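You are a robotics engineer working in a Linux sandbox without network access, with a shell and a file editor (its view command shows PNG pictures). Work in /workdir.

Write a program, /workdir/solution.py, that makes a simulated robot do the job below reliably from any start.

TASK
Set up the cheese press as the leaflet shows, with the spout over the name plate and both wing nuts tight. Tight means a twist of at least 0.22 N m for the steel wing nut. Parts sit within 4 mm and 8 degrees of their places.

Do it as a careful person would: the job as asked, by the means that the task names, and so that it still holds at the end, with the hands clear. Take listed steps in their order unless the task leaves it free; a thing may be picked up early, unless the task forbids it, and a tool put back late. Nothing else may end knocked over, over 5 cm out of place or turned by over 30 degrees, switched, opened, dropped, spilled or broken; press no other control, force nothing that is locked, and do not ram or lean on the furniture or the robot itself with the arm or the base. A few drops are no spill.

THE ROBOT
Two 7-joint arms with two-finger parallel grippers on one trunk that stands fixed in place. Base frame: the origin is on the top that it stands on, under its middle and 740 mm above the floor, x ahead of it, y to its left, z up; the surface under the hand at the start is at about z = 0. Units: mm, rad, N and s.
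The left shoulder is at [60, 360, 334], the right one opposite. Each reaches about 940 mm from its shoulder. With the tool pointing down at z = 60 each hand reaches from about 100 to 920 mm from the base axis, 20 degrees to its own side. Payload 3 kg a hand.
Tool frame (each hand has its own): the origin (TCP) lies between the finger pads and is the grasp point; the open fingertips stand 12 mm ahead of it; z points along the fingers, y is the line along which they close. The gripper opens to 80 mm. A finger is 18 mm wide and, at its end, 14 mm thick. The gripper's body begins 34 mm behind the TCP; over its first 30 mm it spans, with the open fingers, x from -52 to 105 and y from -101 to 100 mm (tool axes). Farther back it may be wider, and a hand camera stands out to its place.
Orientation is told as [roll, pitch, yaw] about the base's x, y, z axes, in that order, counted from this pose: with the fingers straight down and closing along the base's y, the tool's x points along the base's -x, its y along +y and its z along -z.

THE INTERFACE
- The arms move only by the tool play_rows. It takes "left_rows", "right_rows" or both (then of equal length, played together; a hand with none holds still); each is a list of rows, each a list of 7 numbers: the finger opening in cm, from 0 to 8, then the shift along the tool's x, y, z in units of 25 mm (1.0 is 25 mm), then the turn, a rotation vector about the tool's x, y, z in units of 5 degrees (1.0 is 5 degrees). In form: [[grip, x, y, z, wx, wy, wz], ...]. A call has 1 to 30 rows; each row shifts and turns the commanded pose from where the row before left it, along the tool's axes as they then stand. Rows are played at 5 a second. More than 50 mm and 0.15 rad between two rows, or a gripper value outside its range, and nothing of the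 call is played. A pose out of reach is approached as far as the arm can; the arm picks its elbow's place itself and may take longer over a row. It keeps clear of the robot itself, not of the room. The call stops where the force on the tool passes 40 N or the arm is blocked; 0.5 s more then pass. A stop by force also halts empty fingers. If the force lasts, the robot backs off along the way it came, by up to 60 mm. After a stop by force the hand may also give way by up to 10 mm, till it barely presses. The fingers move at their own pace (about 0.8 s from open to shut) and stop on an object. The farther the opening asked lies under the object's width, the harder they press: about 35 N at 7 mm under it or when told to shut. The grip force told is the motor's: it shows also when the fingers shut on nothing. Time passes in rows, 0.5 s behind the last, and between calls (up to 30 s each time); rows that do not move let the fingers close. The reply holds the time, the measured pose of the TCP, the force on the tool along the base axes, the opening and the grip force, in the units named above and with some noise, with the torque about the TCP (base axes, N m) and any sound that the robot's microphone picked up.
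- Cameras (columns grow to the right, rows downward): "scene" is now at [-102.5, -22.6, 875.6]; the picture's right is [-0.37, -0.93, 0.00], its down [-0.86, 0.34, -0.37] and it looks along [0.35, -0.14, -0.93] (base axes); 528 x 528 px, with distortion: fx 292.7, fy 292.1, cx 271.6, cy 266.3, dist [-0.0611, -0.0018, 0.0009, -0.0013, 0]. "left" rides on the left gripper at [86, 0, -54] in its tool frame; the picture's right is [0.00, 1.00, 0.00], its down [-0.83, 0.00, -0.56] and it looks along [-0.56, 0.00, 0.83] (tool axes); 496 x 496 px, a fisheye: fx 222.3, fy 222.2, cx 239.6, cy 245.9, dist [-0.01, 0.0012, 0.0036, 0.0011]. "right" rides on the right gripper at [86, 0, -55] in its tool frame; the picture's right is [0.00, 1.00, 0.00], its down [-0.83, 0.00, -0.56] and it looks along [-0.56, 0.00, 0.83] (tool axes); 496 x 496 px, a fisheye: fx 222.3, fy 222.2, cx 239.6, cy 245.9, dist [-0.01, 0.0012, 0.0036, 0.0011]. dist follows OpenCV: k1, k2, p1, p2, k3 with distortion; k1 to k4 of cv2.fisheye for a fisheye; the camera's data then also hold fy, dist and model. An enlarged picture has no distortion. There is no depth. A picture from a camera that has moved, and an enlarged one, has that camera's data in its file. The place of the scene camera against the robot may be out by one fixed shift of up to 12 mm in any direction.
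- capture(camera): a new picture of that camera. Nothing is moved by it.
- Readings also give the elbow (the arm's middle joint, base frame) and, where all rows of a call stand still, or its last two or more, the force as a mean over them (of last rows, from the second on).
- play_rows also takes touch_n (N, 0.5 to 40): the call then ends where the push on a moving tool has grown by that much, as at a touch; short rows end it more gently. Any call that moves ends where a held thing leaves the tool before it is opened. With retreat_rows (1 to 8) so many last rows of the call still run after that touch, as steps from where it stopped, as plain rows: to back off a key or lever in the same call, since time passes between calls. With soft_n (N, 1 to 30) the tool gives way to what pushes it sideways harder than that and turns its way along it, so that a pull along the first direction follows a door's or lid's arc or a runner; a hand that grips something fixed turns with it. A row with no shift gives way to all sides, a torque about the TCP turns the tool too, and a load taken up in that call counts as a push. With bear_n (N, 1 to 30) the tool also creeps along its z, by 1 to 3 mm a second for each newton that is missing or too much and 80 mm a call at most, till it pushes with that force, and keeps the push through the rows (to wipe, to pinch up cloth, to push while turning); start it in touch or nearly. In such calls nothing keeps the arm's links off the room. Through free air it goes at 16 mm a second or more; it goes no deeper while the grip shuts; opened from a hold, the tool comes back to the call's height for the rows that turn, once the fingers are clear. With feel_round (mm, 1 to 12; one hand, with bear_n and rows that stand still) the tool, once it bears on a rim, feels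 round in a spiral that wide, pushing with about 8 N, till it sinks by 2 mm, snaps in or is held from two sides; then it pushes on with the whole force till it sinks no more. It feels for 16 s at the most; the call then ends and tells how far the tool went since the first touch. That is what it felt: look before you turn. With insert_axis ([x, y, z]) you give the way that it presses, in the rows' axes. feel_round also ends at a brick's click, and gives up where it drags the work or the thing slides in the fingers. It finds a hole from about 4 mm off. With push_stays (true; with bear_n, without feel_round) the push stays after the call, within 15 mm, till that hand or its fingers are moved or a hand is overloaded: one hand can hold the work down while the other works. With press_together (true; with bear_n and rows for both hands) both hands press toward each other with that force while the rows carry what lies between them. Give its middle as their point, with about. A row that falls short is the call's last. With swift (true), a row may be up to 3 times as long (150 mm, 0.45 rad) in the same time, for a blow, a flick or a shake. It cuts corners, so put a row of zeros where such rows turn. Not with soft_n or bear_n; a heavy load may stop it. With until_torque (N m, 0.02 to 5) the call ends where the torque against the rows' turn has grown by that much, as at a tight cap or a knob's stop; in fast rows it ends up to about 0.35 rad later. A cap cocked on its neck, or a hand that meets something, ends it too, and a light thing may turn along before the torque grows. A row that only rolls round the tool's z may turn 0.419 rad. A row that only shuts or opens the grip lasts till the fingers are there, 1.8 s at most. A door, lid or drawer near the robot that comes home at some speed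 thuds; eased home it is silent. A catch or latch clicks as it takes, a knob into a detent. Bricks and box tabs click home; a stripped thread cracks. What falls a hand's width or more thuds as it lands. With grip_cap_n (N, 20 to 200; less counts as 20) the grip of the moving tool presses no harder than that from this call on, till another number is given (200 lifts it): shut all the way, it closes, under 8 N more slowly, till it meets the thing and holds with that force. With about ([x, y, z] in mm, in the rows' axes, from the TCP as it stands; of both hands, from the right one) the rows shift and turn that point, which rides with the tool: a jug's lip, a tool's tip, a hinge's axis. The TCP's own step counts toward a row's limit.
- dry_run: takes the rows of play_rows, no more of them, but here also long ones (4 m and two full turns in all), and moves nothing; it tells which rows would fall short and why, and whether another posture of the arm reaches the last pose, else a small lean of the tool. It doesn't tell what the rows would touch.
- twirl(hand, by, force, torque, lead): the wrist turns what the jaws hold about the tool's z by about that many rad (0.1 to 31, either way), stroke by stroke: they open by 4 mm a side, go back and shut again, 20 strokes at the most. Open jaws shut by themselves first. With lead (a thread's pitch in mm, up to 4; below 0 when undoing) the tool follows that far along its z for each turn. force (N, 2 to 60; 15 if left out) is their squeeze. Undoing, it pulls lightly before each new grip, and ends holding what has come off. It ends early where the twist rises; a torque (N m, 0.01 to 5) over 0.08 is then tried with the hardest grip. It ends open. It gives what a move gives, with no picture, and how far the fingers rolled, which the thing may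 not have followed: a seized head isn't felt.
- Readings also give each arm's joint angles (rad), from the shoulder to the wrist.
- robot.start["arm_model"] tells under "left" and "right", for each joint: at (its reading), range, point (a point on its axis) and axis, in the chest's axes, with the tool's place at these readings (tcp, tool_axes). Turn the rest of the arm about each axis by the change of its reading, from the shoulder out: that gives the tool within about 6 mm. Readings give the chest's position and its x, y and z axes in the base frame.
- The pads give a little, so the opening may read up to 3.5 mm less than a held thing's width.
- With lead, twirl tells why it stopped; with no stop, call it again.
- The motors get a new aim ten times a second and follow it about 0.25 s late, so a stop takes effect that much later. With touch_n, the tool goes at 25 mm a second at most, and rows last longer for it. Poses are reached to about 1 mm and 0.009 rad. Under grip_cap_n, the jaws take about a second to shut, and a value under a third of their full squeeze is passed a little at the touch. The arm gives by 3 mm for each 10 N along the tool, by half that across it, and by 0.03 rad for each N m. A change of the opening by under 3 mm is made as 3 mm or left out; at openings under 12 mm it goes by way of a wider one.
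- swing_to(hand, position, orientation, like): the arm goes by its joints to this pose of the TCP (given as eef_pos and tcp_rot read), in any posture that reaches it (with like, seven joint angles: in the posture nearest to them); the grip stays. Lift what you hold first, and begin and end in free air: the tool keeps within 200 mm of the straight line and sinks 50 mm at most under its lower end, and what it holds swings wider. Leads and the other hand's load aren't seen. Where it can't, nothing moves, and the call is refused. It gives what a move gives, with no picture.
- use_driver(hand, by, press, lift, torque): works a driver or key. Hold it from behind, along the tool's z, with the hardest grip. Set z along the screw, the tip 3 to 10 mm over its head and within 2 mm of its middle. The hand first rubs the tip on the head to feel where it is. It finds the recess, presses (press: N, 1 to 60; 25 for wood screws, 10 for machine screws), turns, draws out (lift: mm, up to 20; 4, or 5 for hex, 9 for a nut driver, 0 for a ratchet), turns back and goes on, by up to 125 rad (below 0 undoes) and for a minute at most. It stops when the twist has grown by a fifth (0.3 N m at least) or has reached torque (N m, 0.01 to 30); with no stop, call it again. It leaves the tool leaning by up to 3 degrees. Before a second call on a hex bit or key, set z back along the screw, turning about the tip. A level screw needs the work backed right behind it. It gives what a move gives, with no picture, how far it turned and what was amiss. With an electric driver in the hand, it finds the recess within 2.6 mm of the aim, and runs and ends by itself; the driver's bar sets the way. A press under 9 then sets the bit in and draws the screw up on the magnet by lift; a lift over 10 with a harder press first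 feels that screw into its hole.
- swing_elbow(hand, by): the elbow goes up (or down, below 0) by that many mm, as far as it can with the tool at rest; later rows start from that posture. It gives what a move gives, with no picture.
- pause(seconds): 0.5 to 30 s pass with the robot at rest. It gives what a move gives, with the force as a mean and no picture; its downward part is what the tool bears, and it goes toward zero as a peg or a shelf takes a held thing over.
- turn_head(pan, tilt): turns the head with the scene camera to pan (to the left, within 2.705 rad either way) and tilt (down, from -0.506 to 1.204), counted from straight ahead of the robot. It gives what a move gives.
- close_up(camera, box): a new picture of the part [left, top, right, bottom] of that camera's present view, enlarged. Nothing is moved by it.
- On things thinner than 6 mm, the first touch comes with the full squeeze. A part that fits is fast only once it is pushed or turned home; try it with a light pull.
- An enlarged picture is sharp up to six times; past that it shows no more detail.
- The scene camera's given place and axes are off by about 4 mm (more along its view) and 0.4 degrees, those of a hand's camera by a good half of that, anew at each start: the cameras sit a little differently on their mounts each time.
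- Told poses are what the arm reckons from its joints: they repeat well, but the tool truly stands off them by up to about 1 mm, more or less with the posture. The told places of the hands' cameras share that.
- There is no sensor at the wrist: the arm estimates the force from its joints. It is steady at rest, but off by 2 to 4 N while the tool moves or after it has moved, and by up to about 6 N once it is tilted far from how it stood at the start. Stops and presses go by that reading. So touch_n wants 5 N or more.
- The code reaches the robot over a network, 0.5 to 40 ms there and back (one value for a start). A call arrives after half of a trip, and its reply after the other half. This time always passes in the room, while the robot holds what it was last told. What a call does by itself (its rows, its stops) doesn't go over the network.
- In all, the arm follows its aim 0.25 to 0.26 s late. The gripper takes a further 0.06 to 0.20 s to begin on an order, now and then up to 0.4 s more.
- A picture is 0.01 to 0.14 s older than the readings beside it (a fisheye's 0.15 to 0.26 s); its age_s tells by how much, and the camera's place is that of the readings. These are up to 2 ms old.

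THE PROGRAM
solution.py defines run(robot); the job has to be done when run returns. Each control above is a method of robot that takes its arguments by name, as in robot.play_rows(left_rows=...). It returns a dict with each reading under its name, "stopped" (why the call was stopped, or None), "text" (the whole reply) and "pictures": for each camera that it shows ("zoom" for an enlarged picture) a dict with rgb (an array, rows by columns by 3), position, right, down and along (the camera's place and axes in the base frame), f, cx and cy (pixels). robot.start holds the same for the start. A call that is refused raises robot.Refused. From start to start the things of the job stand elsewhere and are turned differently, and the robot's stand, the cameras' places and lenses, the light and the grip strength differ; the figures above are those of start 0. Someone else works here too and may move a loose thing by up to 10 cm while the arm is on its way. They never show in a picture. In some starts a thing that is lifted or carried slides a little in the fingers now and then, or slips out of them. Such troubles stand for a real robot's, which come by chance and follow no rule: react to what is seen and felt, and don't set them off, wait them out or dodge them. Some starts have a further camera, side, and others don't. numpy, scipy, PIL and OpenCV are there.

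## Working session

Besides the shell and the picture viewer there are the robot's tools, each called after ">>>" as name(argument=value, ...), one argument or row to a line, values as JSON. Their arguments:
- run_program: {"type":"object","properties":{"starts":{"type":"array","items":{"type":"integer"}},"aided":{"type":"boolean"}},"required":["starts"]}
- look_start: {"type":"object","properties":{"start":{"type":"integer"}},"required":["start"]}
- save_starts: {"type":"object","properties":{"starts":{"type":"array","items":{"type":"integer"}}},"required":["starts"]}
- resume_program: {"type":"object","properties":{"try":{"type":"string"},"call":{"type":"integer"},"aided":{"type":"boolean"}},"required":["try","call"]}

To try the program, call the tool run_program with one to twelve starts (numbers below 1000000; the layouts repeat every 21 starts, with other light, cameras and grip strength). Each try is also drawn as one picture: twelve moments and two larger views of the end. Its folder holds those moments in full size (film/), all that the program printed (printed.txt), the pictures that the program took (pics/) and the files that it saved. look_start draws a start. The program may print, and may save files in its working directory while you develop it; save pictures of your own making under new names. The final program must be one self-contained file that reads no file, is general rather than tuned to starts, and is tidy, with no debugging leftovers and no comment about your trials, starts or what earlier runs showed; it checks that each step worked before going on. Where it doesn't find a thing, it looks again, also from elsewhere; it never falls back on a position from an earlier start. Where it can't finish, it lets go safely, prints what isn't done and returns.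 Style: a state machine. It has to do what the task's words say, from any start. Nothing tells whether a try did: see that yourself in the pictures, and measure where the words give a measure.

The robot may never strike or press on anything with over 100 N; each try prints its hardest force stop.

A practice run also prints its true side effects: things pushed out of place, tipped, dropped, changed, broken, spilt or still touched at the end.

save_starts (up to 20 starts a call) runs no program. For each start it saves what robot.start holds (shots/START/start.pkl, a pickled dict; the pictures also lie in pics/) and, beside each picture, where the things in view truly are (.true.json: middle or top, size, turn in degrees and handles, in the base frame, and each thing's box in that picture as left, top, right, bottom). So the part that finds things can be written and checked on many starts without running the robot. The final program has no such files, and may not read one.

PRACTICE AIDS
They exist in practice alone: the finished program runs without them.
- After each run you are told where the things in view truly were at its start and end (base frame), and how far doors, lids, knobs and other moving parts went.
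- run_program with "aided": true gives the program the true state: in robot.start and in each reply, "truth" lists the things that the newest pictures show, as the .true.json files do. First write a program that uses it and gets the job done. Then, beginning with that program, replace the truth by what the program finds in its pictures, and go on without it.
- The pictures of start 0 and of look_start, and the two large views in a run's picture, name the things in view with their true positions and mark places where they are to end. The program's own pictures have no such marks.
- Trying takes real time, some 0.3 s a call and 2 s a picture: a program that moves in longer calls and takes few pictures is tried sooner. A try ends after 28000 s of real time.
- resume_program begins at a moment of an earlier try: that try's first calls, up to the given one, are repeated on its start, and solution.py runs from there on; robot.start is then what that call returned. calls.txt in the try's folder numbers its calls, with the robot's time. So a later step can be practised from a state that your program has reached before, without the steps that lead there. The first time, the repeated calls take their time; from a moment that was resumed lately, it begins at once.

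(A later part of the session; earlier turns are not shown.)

```bash
cd /workdir && wc -l src/*.py && cat mk.sh && ls runs | tail -30 && nproc
```

```text
   118 src/a_head.py
   166 src/b_kin.py
   139 src/c_hand.py
   231 src/d_plan.py
   144 src/e_shape.py
   192 src/f_see.py
   178 src/g_kind.py
   178 src/h_find.py
   195 src/i_room.py
   727 src/j_job.py
  2268 total
#!/bin/sh
# usage: sh mk.sh [dev files...]
cd /workdir
python3 - "$@" <<'PY'
import glob,sys
parts=[open(f).read().rstrip('\n') for f in sorted(glob.glob('src/*.py'))]+[open('dev/'+f).read() for f in sys.argv[1:]]
open('solution.py','w').write('\n\n\n'.join(parts)+'\n')
PY
032_start0
032_start28
032_start3
032_start35
033_start0
034_start34
035_start1
035_start10
035_start11
035_start12
035_start13
035_start2
035_start3
035_start4
035_start5
035_start6
035_start8
035_start9
036_start65
036_start69
036_start70
036_start71
036_start74
036_start75
036_start77
036_start78
036_start79
036_start80
036_start81
036_start82
2
```

```bash
cd /workdir && cat src/j_job.py | head -420
```

```text
# ---------------------------------------------------------------------------------------------
# The steps of the leaflet, and how to carry them out
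# ---------------------------------------------------------------------------------------------
HOVER, CLEAR_OF_RODS = 90.0, 255.0
# Ways off the table: how far up, how far back along leaning fingers, and the cost.
LIFTS = [(HOVER, 0, 0), (50, 0, 2), (60, 35, 3)]
FINGER_TIPS = np.array([(x, y, 12.0) for x in (-9, 9) for y in (-22, 22)])
PROBES = np.array([(0, 0, 0), (1.4, 0, 0), (-1.4, 0, 0), (0, 1.4, 0), (0, -1.4, 0), (2.8, 0, 0), (-2.8, 0, 0)], float)
IN_HAND = np.array([4.0, 0.7, 4.0, 0.04, 0.1, 0.04])
ON_ROD = np.array([10.0, 10.0, 5.0, 0, 0, 0.3])
JUST_GRIPPED = np.array([2.0, 2.0, 0, 0, 0, 0.08])


@dataclass
class Step:
    """A part's seat in the base's frame, the turns that it may have there, and the guide that it goes into or over.

    Heights are those of the part's foot: it is lined up at over, goes in gently down to through, and is let down
    to low; it sits right if it gets down to high.
    """
    kind: Kind
    seat: Pose
    turns: list
    guide: Shape
    over: float
    through: float
    low: float
    high: float

    @property
    def on_rod(self):
        return self.over > ROD_TOP


ROD_ENDS = twice(ROD_END.at(flat(ROD_X, 0)))
STEPS = [Step(TRAY, flat(0, 0, 32), yaws(1), BASE.shape, 57, 40, 29.5, 35),
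         Step(HOOP, flat(0, 0, 36), yaws(16), TRAY_SHAPE.at(flat(0, 0, 32)), 64, 44, 33.5, 38.5),
         Step(FOLLOWER, flat(0, 0, 84), yaws(12), HOOP_SHAPE.at(flat(0, 0, 36)), 120, 106, 82, 88),
         Step(PUSHER, flat(0, 0, 96), yaws(12), HOOP_SHAPE.at(flat(0, 0, 36)) + FOLLOWER_SHAPE.at(flat(0, 0, 84)),
              126, 112, 94, 100),
         Step(BEAM, flat(0, 0, 148), yaws(2), ROD_ENDS, 226, 213, 146.5, 152),
         *(Step(SPRING, flat(x, 0, 170), yaws(12), ROD_END.at(flat(x, 0)), 226, 213, 172.5, 190) for x in (-ROD_X, ROD_X)),
         *(Step(NUT, flat(x, 0, 209), yaws(12), ROD_END.at(flat(x, 0)), 226, 213, 210.5, 214) for x in (-ROD_X, ROD_X))]


@dataclass
class Plan:
    """A hand takes a thing, seen as lying at pose, by a grasp and brings it to the press or to a better place."""
    cost: float
    step: Step
    thing: Thing
    pose: Pose
    grasp: Pose
    pick: Reach
    put: Reach
    to_press: bool

    def over(self, height=None):
        """The tool's pose on its way to the thing, so high over the grasp; without a height, at the way's start."""
        way = self.pick.hand.chain.pose(self.pick.entry).p - (self.pose @ self.grasp).p
        return (self.thing.level_pose @ self.grasp).shifted(way if height is None else way * height / way[2])


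def tip_height(tool):
    return tool.apply(FINGER_TIPS)[:, 2].min()


def level(tool, floor, slant=0.15):
    """Whether the jaws come from above, close level and stay over the floor."""
    return abs(tool.R[2, 1]) < slant and tool.R[2, 2] < -0.3 and tip_height(tool) > floor + 0.3


class Chooser:
    """Chooses the hand, the grasp and the postures with which a part is moved."""

    def __init__(self, planner, room):
        self.planner, self.room = planner, room

    def touches(self, step):
        """What the fingers may come close to at the step's seat."""
        return ("board", *self.room.placed, *(("rods",) if step.on_rod else ()))

    def puts(self, hand, step, grasps, aims, to_press, idle):
        """Reaches that lay the part at the aims (pose and cost), with the grasp and the aim of each."""
        pairs = [(grasp, aim.shifted(UP * max(0, 2.5 - tip_height(aim @ grasp.pose))), cost)
                 for grasp in grasps for aim, cost in aims if to_press or level(aim @ grasp.pose, -6, 0.3)]
        ways = [[aim @ grasp.pose, (aim @ grasp.pose).shifted(UP * (CLEAR_OF_RODS - aim.p[2] if to_press else HOVER))]
                for grasp, aim, _ in pairs]
        reaches = self.planner.reaches(hand, ways, Load(step.kind.opening), self.touches(step) if to_press else ("table",),
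                                       [cost for *_, cost in pairs], idle)
        return [(reach, *pairs[reach.index][:2]) for reach in reaches]

    def picks(self, hand, step, thing, grasps, idle):
        """Reaches that take the thing, with the grasp and the thing's pose of each; from less high if need be."""
        floor = thing.shape.corners[:, 2].min()
        pairs = [(grasp, thing.level_pose @ spin) for grasp in grasps for spin in thing.kind.spins
                 if level(thing.level_pose @ spin @ grasp.pose, floor)]
        touches = (thing, "table", *(self.touches(step) if thing.on_press else ()))
        tools = [pose @ grasp.pose for grasp, pose in pairs]
        for lift, back, cost in [(CLEAR_OF_RODS - floor, 0, 0)] if thing.on_press else LIFTS:
            ways = [[tool, tool.shifted(at_height(-back * tool.R[:, 2], lift))] for tool in tools]
            reaches = self.planner.reaches(hand, ways, Load(thing.kind.opening), touches, [cost] * len(ways), idle)
            if reaches:
                break
        return [(reach, *pairs[reach.index]) for reach in reaches]

    def seat_aims(self, step):
        return [(self.room.base.pose @ step.seat @ spin, 0.0) for spin in step.turns]

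    def table_aims(self, thing):
        """Poses on free spots of the table, upright or lying as the thing does now."""
        pose = thing.level_pose if thing in self.room.loose else thing.pose
        rests = [(ORIGIN, 0.0)]
        if pose.R[2, 2] < 0.9:
            rests.append((pose.shifted(-at_height(thing.middle, thing.shape.corners[:, 2].min())), 2.0))
        spots = self.room.free_spots(thing, 3)
        if thing not in self.room.loose and not thing.on_press:
            spots.append((thing.middle[:2], 6.0))
        return [(flat(*spot) @ spin @ rest, cost + more) for spot, cost in spots
                for spin in yaws(8) for rest, more in rests]

    def plans(self, step, thing, grasps, to_press, idle):
        plans, aims = [], self.seat_aims(step) if to_press else self.table_aims(thing)
        for hand in self.planner.hands:
            picks = self.picks(hand, step, thing, grasps, idle)
            usable = list(dict.fromkeys(grasp for _, grasp, _ in picks))[:None if to_press else 6]
            puts = self.puts(hand, step, usable, aims, to_press, idle)
            for grasp in usable:
                own = [put for put, taken, _ in puts if taken is grasp][:40]
                for pick, _, pose in [entry for entry in picks if entry[1] is grasp][:12] if own else ():
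                    put = min(own, key=lambda reach: reach.cost_from(pick.entry))
                    cost = grasp.cost + pick.cost_from(hand.q) + put.cost_from(pick.entry)
                    plans.append(Plan(cost, step, thing, pose, grasp.pose, pick, put, to_press))
        return plans

    def passable(self, plan):
        """Whether the other arm gets out of the way, and this one has a way to the thing and one with it."""
        planner, hand, idle = self.planner, plan.pick.hand, plan.pick.idle
        mate = planner.other(hand)
        start = next((q for q in (hand.q, PARK) if planner.route(mate, mate.q, idle, mate.load, q)), None)
        if start is None or not planner.route(hand, start, plan.pick.entry, Load(80.0), idle):
            return False
        own = planner.solids.pop(plan.thing)
        way = planner.route(hand, plan.pick.entry, plan.put.entry, plan.thing.kind.load(plan.grasp.inverse()), idle)
        planner.solids[plan.thing] = own
        return way is not None

    def best(self, step, things, to_press, idle, whim):
        """The best plan that is passable. Awkward grasps are only weighed if the easy ones give nothing good."""
        plans, least = [], -1.0
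        for most in (0.1, 1.3, 2.5, np.inf):
            grasps = [grasp for grasp in step.kind.grasps if least < grasp.cost <= most and (grasp.seats or not to_press)]
            plans += [plan for thing in things if grasps for plan in self.plans(step, thing, grasps, to_press, idle)]
            if min((plan.cost for plan in plans), default=np.inf) < most + 4:
                break
            least = most
        plans.sort(key=lambda plan: plan.cost + whim * self.planner.random.random())
        return next((plan for plan in plans[:8] if self.passable(plan)), None)

    def choose(self, step, whim):
        """A plan straight to the seat; failing that, to a better place on the table, or one that clears a neighbour."""
        things = [thing for thing in self.room.loose if thing.kind is step.kind]
        things = [thing for thing in things if thing.on_press] or things
        for to_press in (True, False):
            for idle in IDLE:
                if plan := self.best(step, things, to_press, idle, whim):
                    return plan
        for other in self.room.loose:
            apart = min(np.linalg.norm(other.middle - thing.middle) - thing.kind.size for thing in things)
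            if other not in things and apart < other.kind.size + 60:
                own_step = next(own for own in STEPS if own.kind is other.kind)
                for idle in IDLE:
                    if plan := self.best(own_step, [other], False, idle, whim):
                        return plan
        raise Trouble(f"no arm can move the {step.kind.name}")


# ---------------------------------------------------------------------------------------------
# Turning a wing nut: the half shut jaws push its wings round like a fork
# ---------------------------------------------------------------------------------------------
FORK_Z, FORK_ENTRY, FORK_GAP, FORK_OPEN = 223.0, 275.0, 20.0, 54.0
FORK_LEAD, FORK_PLAY = 0.35, 0.38
STROKE = np.pi + FORK_PLAY
FAST, SLOW = 0.4, 0.07
NUT_SEAT, NUT_PITCH = 202.0, 1.25
SNUG, TIGHT = 0.45, 0.55


class Fork:
    """A hand over a rod. Its roll counts clockwise from the yaw at which its strokes begin."""

    def __init__(self, hand, nut, yaw):
        self.hand, self.nut, self.yaw = hand, nut, yaw

    @staticmethod
    def way(centre, yaw):
        return [*(Pose(at_height(centre, FORK_Z), tool_down(yaw - roll)) for roll in np.linspace(STROKE + 0.1, 0, 4)),
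                Pose(at_height(centre, FORK_ENTRY), tool_down(yaw))]

    @property
    def roll(self):
        return (self.yaw - heading(-self.hand.aim.R[:, 0]) + 1) % (2 * np.pi) - 1

    def roll_to(self, roll, pace, **options):
        """Tells whether the twist stopped the hand."""
        stop = self.hand.roll(roll - self.roll, pace, **options)
        if stop and "torque" not in stop and "left the tool" not in stop:
            raise Hindered(self.hand, stop)
        return stop is not None and "torque" in stop

    def centre_up(self, z):
        self.hand.settle(Pose(at_height(self.nut.pose.p, z), tool_down(self.yaw - self.roll)), 0.8)

    def stroke(self, pace, torque):
        """Turns the nut by up to half a turn; gives the angle, and whether the wings held the jaws back."""
        start = (self.yaw - self.nut.pose.yaw + FORK_LEAD + 0.1) % np.pi - 0.1
        self.roll_to(max(start, 0), FAST)
        self.centre_up(FORK_Z)
        self.hand.jaws(FORK_GAP)
        held = self.roll_to(STROKE, pace, until_torque=torque) and self.hand.squeeze > 4
        angle = self.roll - start - FORK_PLAY
        self.hand.jaws(FORK_OPEN)
        self.nut.pose = self.nut.pose @ flat(0, 0, -max(angle, 0) * NUT_PITCH / (2 * np.pi), -max(angle, 0))
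        return angle, held

    def run_down(self, z):
        for _ in range(20):
            if self.nut.pose.p[2] < z + NUT_PITCH / 4 or self.stroke(FAST, 2 * SNUG)[1]:
                return

    def tighten(self):
        """Slow strokes till the nut stops the hand twice at one place, the second time under a harder twist."""
        self.run_down(NUT_SEAT + 2.3)
        snug = False
        for _ in range(20):
            angle, held = self.stroke(SLOW, TIGHT if snug else SNUG)
            if snug and held and abs(angle) < 0.15:
                return
            snug = held
        raise Trouble("the wing nut does not get tight")


# ---------------------------------------------------------------------------------------------
# The job
# ---------------------------------------------------------------------------------------------
class State(Enum):
    START = auto()
    SURVEY = auto()
    READ_PLATE = auto()
    CHOOSE = auto()
    APPROACH = auto()
    LEVEL = auto()
    GRASP = auto()
    CARRY = auto()
    SEAT = auto()
    LAY_DOWN = auto()
    CHECK = auto()
    RUN_DOWN = auto()
    TIGHTEN = auto()
    FINISH = auto()
    RECOVER = auto()
    GIVE_UP = auto()
    DONE = auto()


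MOST_SETBACKS, MOST_STATES = 9, 400
STATION_TURNS = (0.0, 0.55, -0.45)


class Job:
    def __init__(self, robot):
        self.link = Link(robot)
        self.hands = [Hand(self.link, side) for side in ("left", "right")]
        self.eyes = {hand: Eye(hand) for hand in self.hands}
        self.room, self.planner = Room(), Planner(self.hands)
        self.chooser = Chooser(self.planner, self.room)
        self.ready = self.plate_known = self.run_in = False
        self.plan = self.aim = self.grip = self.grip_seen = None
        self.to_tighten = [-1, -2, -1]
        self.setbacks = 0

    def run(self):
        state = State.START
        for count in range(MOST_STATES + 1):
            if count == MOST_STATES or self.setbacks > MOST_SETBACKS:
                state = State.GIVE_UP
            self.planner.solids = self.room.solids()
            try:
                state = getattr(self, state.name.lower())()
            except Trouble as trouble:
                print(f"{state.name.lower()}: {trouble}")
                if isinstance(trouble, Hindered):
                    self.planner.shunned.append((trouble.hand, trouble.hand.pose))
                self.setbacks += 1
                state = State.RECOVER
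            if state is State.DONE:
                return

    @property
    def step(self):
        return STEPS[len(self.room.placed)]

    @property
    def hand(self):
        return self.plan.pick.hand

    @property
    def eye(self):
        return self.eyes[self.hand]

    @property
    def held(self):
        """The shape of the thing in the hand."""
        return self.plan.thing.kind.shape.at(self.hand.pose @ self.grip)

    @property
    def foot(self):
        """The commanded height of the held thing's foot."""
        return self.hand.aim.apply(self.grip.p)[2]

    def next_task(self):
        if not self.plate_known:
            return State.READ_PLATE
        if len(self.room.placed) < len(STEPS):
            return State.CHOOSE if self.in_sight() else State.SURVEY
        if not self.run_in:
            return State.RUN_DOWN
        return State.TIGHTEN if self.to_tighten else State.FINISH

    def in_sight(self):
        return len(self.room.placed) == len(STEPS) or any(thing.kind is self.step.kind for thing in self.room.loose)

    def park_both(self):
        for hand in sorted(self.hands, key=lambda hand: -abs(hand.pose.p[1])):
            self.planner.send_off(hand)

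    # -- Looking round -------------------------------------------------------------------------
    def start(self):
        """Lifts both hands out of the cameras' way, and calibrates the cameras."""
        for hand in self.hands:
            hand.rise(330)
            if hand.aim.p[0] > 520:
                hand.move(hand.aim.shifted(np.array([500 - hand.aim.p[0], 0, 0])))
        self.park_both()
        for eye in self.eyes.values():
            eye.calibrate()
        self.ready, self.setbacks = True, 0
        return State.SURVEY

    def survey(self):
        """Looks over the table from above, from other places too if what is needed next does not show."""
        wanted = [step.kind for step in STEPS[len(self.room.placed):]]
        self.park_both()
        for station in STATION_TURNS:
            views = []
            for hand, eye in self.eyes.items():
                postures = PARK + np.outer((1, 0.7, 0.4), station * np.eye(7)[0] * hand.chain.mirror[1])
                self.planner.travel(hand, next(iter(postures[self.planner.clearance(hand, postures, hand.load) > 40]), PARK))
                views.append(eye.plan_view())
                self.planner.park(hand)
            self.room.survey(views, wanted)
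            self.planner.solids = self.room.solids()
            if self.room.base and self.in_sight():
                return self.next_task()
        raise Trouble(f"the {self.step.kind.name if self.room.base else 'base'} is not to be seen")

    def read_plate(self):
        """Looks at a long side of the base: the name plate is grey, where the wood beside it is yellow."""
        base = self.room.base
        for sides in ((1, -1), (1,), (-1,)):
            stands = [(side, flat(x, side * y, 190, heading((-x, side * (BOARD_HALF[1] - y))) + off), abs(off) + abs(x) / 90)
                      for side in sides for x in (0, -70, 70) for y in (160, 200) for off in (0, -0.6, 0.6, -1.2, 1.2)]
            ways = [[base.pose @ stand @ Pose(NONE, tool_down(0)), base.pose @ stand @ Pose(UP * 60, tool_down(0))]
                    for _, stand, _ in stands]
            reaches = [reach for hand in self.hands
                       for reach in self.planner.reaches(hand, ways, Load(80.0), costs=[cost for *_, cost in stands])]
            if not reaches:
                continue
            reach = self.planner.enter(reaches)
            reach.hand.move(ways[reach.index][0])
            view, side = self.eyes[reach.hand].wide(), stands[reach.index][0]
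            reach.hand.move(ways[reach.index][1])
            if not self.room.fit_press([view], 12):
                raise Trouble("the base is not where it was seen")
            greyness = self.room.greyness(view, side)
            if greyness > 0.2 or abs(greyness) < 0.08:
                if (side > 0) == (greyness > 0.2):
                    base.pose = base.pose @ HALF_TURN
                self.plate_known = True
                return self.next_task()
        raise Trouble("the name plate is not to be seen")

    # -- Taking a part -------------------------------------------------------------------------
    def choose(self):
        self.plan = self.chooser.choose(self.step, 1.5 * self.setbacks)
        thing = self.plan.thing
        thing.pose = self.plan.pose @ flat(0, 0, 0, thing.roll)
        return State.APPROACH

    def look_at(self, thing, reach):
        """Fits the thing anew; tells whether it is there."""
        views = self.eye.views(self.eye.wide(), thing.shape, reach)
        if self.room.refit(thing, views, reach):
            return True
        self.room.doubted.append((thing.kind, thing.middle))
        raise Trouble(f"the {thing.kind.name} is not where it was seen")

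    def approach(self):
        """Goes over the thing, and looks at it from there and from just above it."""
        plan, hand, thing = self.plan, self.hand, self.plan.thing
        self.planner.enter([plan.pick])
        hand.jaws(thing.kind.opening)
        self.look_at(thing, 14)
        distance, angle = thing.level_pose.apart(plan.pose)
        if distance > 12 or angle > 0.3:
            return State.CHOOSE
        above = thing.shape.corners[:, 2].max() + 10 - tip_height(plan.over(0))
        hand.move(plan.over())
        hand.feel_down(plan.over(above), 5, 8)
        self.look_at(thing, 6)
```

```bash
cd /workdir && sed -n 420,730p src/j_job.py
```

```text
        self.look_at(thing, 6)
        if thing.level_pose.apart(plan.pose)[1] > 0.4:
            hand.rise(hand.chain.pose(plan.pick.entry).p[2])
            return State.CHOOSE
        return State.LEVEL if abs(thing.roll) > 0.2 and abs(plan.grasp.R[0, 1]) > 0.9 else State.GRASP

    def level(self):
        """A nut that has rolled onto one wing would sit askew in the jaws, so the fingertips press its wings level."""
        plan, hand, nut = self.plan, self.hand, self.plan.thing
        tool, height = plan.over(0).shifted(-4 * nut.pose.R[:, 2]), hand.aim.p[2]
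        wings = nut.pose.p[2] + WING_HALF
        hand.jaws(26)
        hand.settle(Pose(at_height(tool.p, height), tool.R))
        hand.feel_down(tool.shifted(UP * (wings + 9 - tip_height(tool))))
        hand.feel_down(tool.shifted(UP * (wings - tip_height(tool))), 1.2)
        hand.rise(hand.aim.p[2] + 3, 1.5)
        hand.rise(height)
        hand.jaws(NUT.opening)
        nut.pose = nut.level_pose
        self.look_at(nut, 7)
        if abs(nut.roll) > 0.2 and self.setbacks < 4:
            self.setbacks += 1
            return State.LEVEL
        return State.GRASP

    def grasp(self):
        plan, hand, thing = self.plan, self.hand, self.plan.thing
        tool = plan.over(0)
        hand.settle(plan.over(hand.aim.p[2] - tool.p[2]))
        hand.feel_down(tool)
        if hand.pose.p[2] > tool.p[2] + 3:
            raise Trouble(f"the fingers do not get round the {thing.kind.name}")
        hand.jaws(0)
        if not self.gripping():
            raise Trouble(f"the jaws missed the {thing.kind.name}")
        views = self.eye.views(self.eye.wide(), thing.shape, 5)
        fits = [refine(thing.kind.shape, self.swivelled(thing.pose, 2 * k), views, JUST_GRIPPED, 2.5)
                for k in (0, -1, 1, -2, 2, -3, 3)]
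        thing.pose = max(fits, key=lambda fit: fit.match - 0.1 * fit.pose.apart(thing.pose)[1]).pose
        self.grip = hand.pose.inverse() @ thing.pose
        self.grip_seen = hand.pose.inverse() @ self.fit_in_hand(views, self.grip).pose
        self.room.loose.remove(thing)
        hand.load = thing.kind.load(self.grip, hand.gap)
        hand.move(hand.aim.shifted(plan.over().p - plan.over(0).p), 15)
        return State.CARRY

    def swivelled(self, pose, by):
        """The held thing's pose if it has turned between the jaws, so that its outer parts moved by so much."""
        pivot = flat(*self.hand.pose.p)
        return pivot @ flat(0, 0, 0, by / self.plan.thing.kind.size) @ pivot.inverse() @ pose

    def gripping(self):
        least, most = self.plan.thing.kind.width
        return self.hand.opening == 0 and least < self.hand.gap < most

    def fit_in_hand(self, views, grip):
        return refine(self.plan.thing.kind.shape, self.hand.pose @ grip, views, IN_HAND, 2.5, self.hand.pose.R)

    def check_grip(self, wide):
        """Makes sure that the thing is still in the hand, and follows it if it has slid in the fingers."""
        kind, seen = self.plan.thing.kind, self.grip_seen
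        if not self.gripping():
            raise Trouble(f"the {kind.name} has slipped out")
        views = self.eye.views(wide, self.held, 8)
        slid = [Pose(np.array([x, 0, z]), turn((0, 1, 0), angle)) @ seen
                for x, z, angle in ((5, 0, 0), (-5, 0, 0), (0, 5, 0), (4, 5, 0), (-4, 5, 0), (0, 2, 0.15), (0, 2, -0.15))]
        if kind is NUT:
            slid += [seen @ Pose(UP * WING_GRIP, turn((1, 0, 0), angle)) @ flat(0, 0, -WING_GRIP)
                     for angle in (-0.5, -0.3, 0.3, 0.5)]
        if kind is TRAY:
            tool = self.hand.pose
            slid += [seen @ flat(0, 0, 0, angle) for angle in (-0.12, 0.12)]
            slid += [tool.inverse() @ self.swivelled(tool @ seen, by) for by in (-6, -3, 3, 6)]
        same = self.fit_in_hand(views, seen)
        best = max((self.fit_in_hand(views, grip) for grip in slid), key=lambda fit: fit.match)
        best = best if best.match > same.match + 0.05 else same
        now = self.hand.pose.inverse() @ best.pose
        if best.match > SEEN and np.abs(now.apply(kind.shape.corners) - seen.apply(kind.shape.corners)).max() > 0.8:
            self.grip, self.grip_seen = now @ seen.inverse() @ self.grip, now

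    # -- Bringing it to its place --------------------------------------------------------------
    def carry(self):
        """Takes the part over its seat; if that cannot be done as it is held, over a free spot of the table."""
        plan, chooser = self.plan, self.chooser
        self.aim = None
        self.check_grip(self.eye.wide())
        for to_press, drop in [(True, 0)] * plan.to_press + [(False, 0), (False, 3), (False, 8)]:
            aims = chooser.seat_aims(plan.step) if to_press else chooser.table_aims(plan.thing)
            aims = [(aim.shifted(UP * drop), cost) for aim, cost in aims]
            puts = chooser.puts(self.hand, plan.step, [Grasp(self.grip.inverse(), 0.0)], aims, to_press, plan.pick.idle)
            with suppress(Refusal):
                plan.put = self.planner.enter([put for put, _, _ in puts], plan.put.entry)
                self.aim = next(aim for put, _, aim in puts if put is plan.put)
                self.setbacks += to_press != plan.to_press
                return State.SEAT if to_press else State.LAY_DOWN
        raise Trouble(f"there is no way to put the {plan.thing.kind.name} down")

    def tool_for(self, pose, z):
        """The tool's pose that holds the thing over the pose, with its foot at the height."""
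        return Pose(at_height(pose.p, z), pose.R) @ self.grip.inverse()

    def lookouts(self, step, aim):
        """Two places beside the seat from which the held part does not hide the guide, and which look from two sides."""
        tool, guide = self.tool_for(aim, step.over + 8), step.guide.at(self.room.base.pose)
        cover = gripper_shape(self.hand.gap) + step.kind.shape.at(self.grip)
        shifts = np.vstack([circle(radius, 0, 8) for radius in (18, 30, 45)]) @ yawed(heading(tool.R[:, 1])).T
        eyes = tool.apply(CAMERA) + shifts
        shown = [guide.outline(eye, cover.at(tool.shifted(shift)))[3].sum() / guide.outline(eye, NOTHING)[3].sum()
                 for eye, shift in zip(eyes, shifts)]
        worth, rays = shown - np.linalg.norm(shifts, axis=1) / 300, unit(eyes - guide.corners.mean(0))
        places = []
        for _ in range(2):
            best = next((k for k in np.argsort(-worth) if self.planner.allows(self.hand, tool.shifted(shifts[k]), ())), None)
            if best is None:
                return [tool]
            places.insert(0, tool.shifted(shifts[best]))
            worth += np.minimum(np.linalg.norm(rays - rays[best], axis=1), 0.45)
        return places

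    def sight_guide(self, step, press, aim, press_seen):
        """The base's pose as the step's guide shows it, and as the base itself does."""
        views = []
        for place in self.lookouts(step, aim) if step.on_rod else [self.tool_for(aim, step.over)]:
            self.hand.move(place, 20)
            wide = self.eye.wide()
            self.check_grip(wide)
            views += [view.behind(self.held) for view in self.eye.views(wide, step.guide.at(press), 8)]
        fit = locate(step.guide, [press], views, 5, ON_TABLE if len(step.turns) < 3 else ROUND_ON_TABLE)
        if fit.match < SEEN and not press_seen:
            raise Trouble("the rod is not where it was seen")
        by_guide = fit.pose if fit.match > SEEN else press
        if step.on_rod:
            return by_guide, by_guide
        fit = locate(BASE.shape, [by_guide], [wide], 5, ON_TABLE, self.held + self.room.cover(self.room.base))
        return by_guide, fit.pose if fit.match > SURE and fit.pose.apart(by_guide)[0] < 4 else by_guide

    def seat(self):
        """Lines the part up with its guide by sight, and feels it down; tries beside that if it does not go in."""
        step, hand, room = self.step, self.hand, self.room
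        wide, place = self.eye.wide(), room.base.pose.inverse() @ self.aim
        self.check_grip(wide)
        press_seen = room.fit_press([wide], 10, self.held)
        if not press_seen and not step.on_rod:
            raise Trouble("the press is not where it was seen")
        press = room.base.pose
        for probe in PROBES:
            hand.move(self.tool_for(press @ place, self.foot))
            press, base = self.sight_guide(step, press, press @ place, press_seen)
            self.aim = (press @ place).shifted(yawed(heading(hand.aim.R[:, 1]) + np.pi / 2) @ probe)
            hand.move(self.tool_for(self.aim, self.foot))
            hand.settle(self.tool_for(self.aim, step.over), 0.3)
            if self.let_in(step, (base @ place).p):
                self.let_go()
                return State.CHECK
            hand.rise(self.tool_for(self.aim, step.over).p[2], 10)
        raise Trouble(f"the {step.kind.name} does not go in")

    def lower(self, z, pace, force=6.0):
        """Feels the part down till its foot is at the height; tells whether it got there."""
        if z < self.foot:
            self.hand.feel_down(self.hand.aim.shifted(UP * (z - self.foot)), pace, force)
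        return self.hand.pose.apply(self.grip.p)[2] < z + 2

    def let_in(self, step, centre):
        """Lowers the part into its guide. Once it is in, the guide's play is used to bring it nearer to the centre."""
        if self.lower(step.through, 2.0):
            shift = at_height(centre - self.aim.p, 0)
            if not step.on_rod and np.linalg.norm(shift) > 0.5:
                shift *= min(1, 2 / np.linalg.norm(shift))
                self.aim = self.aim.shifted(shift)
                self.hand.move(self.hand.aim.shifted(shift))
            if self.lower(step.low + 6, 5.0, 14.0 if step.on_rod else 6.0):
                self.lower(step.low, 2.0)
        return self.hand.pose.apply(self.grip.p)[2] < step.high

    def let_go(self):
        thing = self.plan.thing
        thing.pose, self.grip = self.aim, None
        self.hand.jaws(thing.kind.opening)
        self.hand.move(self.hand.aim.shifted(UP * 40), 15)

    def lay_down(self):
        thing = self.plan.thing
        self.check_grip(self.eye.wide())
        self.hand.settle(self.tool_for(self.aim, self.aim.p[2] + 20))
        self.lower(self.aim.p[2] - 1, 2.5)
        self.let_go()
        thing.pose, thing.on_press = thing.pose.shifted(-UP * thing.shape.corners[:, 2].min()), False
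        self.room.loose.append(thing)
        self.hand.move(self.hand.aim.shifted(UP * (HOVER - 40)))
        return State.SURVEY if self.setbacks else State.CHOOSE

    def check(self):
        """Looks whether the part sits at its place; if not, it is taken again."""
        thing, room = self.plan.thing, self.room
        views = self.eye.views(self.eye.wide(), thing.shape, 8)
        self.hand.rise(self.hand.chain.pose(self.plan.put.entry).p[2])
        thing.on_press = True
        if not room.refit(thing, views, 6):
            raise Trouble(f"the {thing.kind.name} is not seen at its place")
        distance, angle = thing.pose.apart(self.aim)
        if distance > 3.3 or (thing.kind is TRAY and angle > np.radians(5)):
            room.loose.append(thing)
            self.setbacks += 1
            return State.CHOOSE
        room.placed.append(thing)
        self.setbacks = 0
        return self.next_task()

    # -- The wing nuts -------------------------------------------------------------------------
    def fork_over(self, nut):
        """Brings a hand over the nut, and finds the nut's place, height and turn from two sides."""
        angles = np.arange(12) * np.pi / 6
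        ways = [Fork.way(nut.pose.p, yaw) for yaw in angles]
        reach = self.planner.enter([reach for idle in IDLE for hand in self.hands for reach in self.planner.reaches(
            hand, ways, Load(FORK_OPEN), ("rods", *self.room.placed), [5.0 * (idle is not PARK)] * len(ways), idle)])
        fork, eye, views = Fork(reach.hand, nut, angles[reach.index]), self.eyes[reach.hand], []
        fork.hand.jaws(FORK_OPEN)
        fork.centre_up(FORK_ENTRY - 20)
        for roll in (0.0, 2.6):
            fork.roll_to(roll, FAST)
            views += eye.views(eye.wide(), nut.shape, 10)
        best = Fit(nut.pose, 0.0, 0.0)
        for z in (nut.pose.p[2], *np.arange(NUT_SEAT - 3, ROD_TOP - 5, 3)):
            guesses = [flat(*nut.pose.p[:2], z, yaw) for yaw in np.arange(0, np.pi, 0.2)]
            best = max(best, locate(NUT_SHAPE, guesses, views, 6, ON_ROD), key=lambda fit: fit.match)
            if best.match > SURE:
                break
        if best.match < SEEN:
            raise Trouble("the wing nut is not seen on its rod")
        nut.pose = best.pose
        return fork

    def work(self, fork, strokes):
        fork.centre_up(FORK_ENTRY - 20)
        fork.hand.feel_down(fork.hand.at_height(FORK_Z))
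        if fork.hand.pose.p[2] > FORK_Z + 2:
            raise Trouble("the fingers do not get round the wing nut")
        strokes()
        fork.hand.rise(FORK_ENTRY)

    def run_down(self):
        """The beam rocks on the pusher, so one nut has to be down on its spring before the other is tightened."""
        fork = self.fork_over(self.room.placed[-2])
        if fork.nut.pose.p[2] > NUT_SEAT + 2.2:
            self.work(fork, lambda: fork.run_down(NUT_SEAT + 0.8))
            self.setbacks += 1
        else:
            fork.hand.rise(FORK_ENTRY)
            self.run_in, self.setbacks = True, 0
        return self.next_task()

    def tighten(self):
        fork = self.fork_over(self.room.placed[self.to_tighten[0]])
        self.work(fork, fork.tighten)
        self.to_tighten.pop(0)
        self.setbacks = 0
        return self.next_task()

    def finish(self):
        self.park_both()
        print("The cheese press is set up, and both wing nuts are tight.")
        return State.DONE

    # -- Setbacks ------------------------------------------------------------------------------
    def back_off(self):
        """Takes the hands straight up out of the work, with empty jaws opened first."""
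        for hand in self.hands:
            hand.aim = hand.pose
            if not (self.grip and hand is self.hand) and (hand.opening == 0 or hand.opening == FORK_GAP):
                hand.jaws(FORK_OPEN if hand.opening else self.plan.thing.kind.opening)
            if hand.pose.p[2] < 400:
                with suppress(Hindered):
                    hand.rise(hand.pose.p[2] + self.planner.headroom(hand), 15)

    def recover(self):
        if not self.ready:
            return State.START
        self.link.call("pause", seconds=2.0)
        if self.grip and not self.gripping():
            over_seat = self.aim and np.linalg.norm((self.hand.pose.apply(self.grip.p) - self.aim.p)[:2]) < 8
            if over_seat and self.aim.p[2] > BOARD_TOP - 1:
                self.let_go()
                return State.CHECK
            self.grip = None
        self.back_off()
        if self.grip is None:
            return State.SURVEY
        self.plan.to_press &= self.setbacks % 2 == 1
        return State.CARRY

    def give_up(self):
        try:
            self.back_off()
            if self.grip:
                self.plan.to_press = False
                self.carry()
                self.lay_down()
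            self.park_both()
        except Trouble as trouble:
            print(f"give up: {trouble}")
        left = [f"the {step.kind.name} is not in place" for step in STEPS[len(self.room.placed):]]
        print("Not done:", "; ".join(left + ["the wing nuts are not known to be tight"] * bool(self.to_tighten)))
        return State.DONE


def run(robot):
    Job(robot).run()
```

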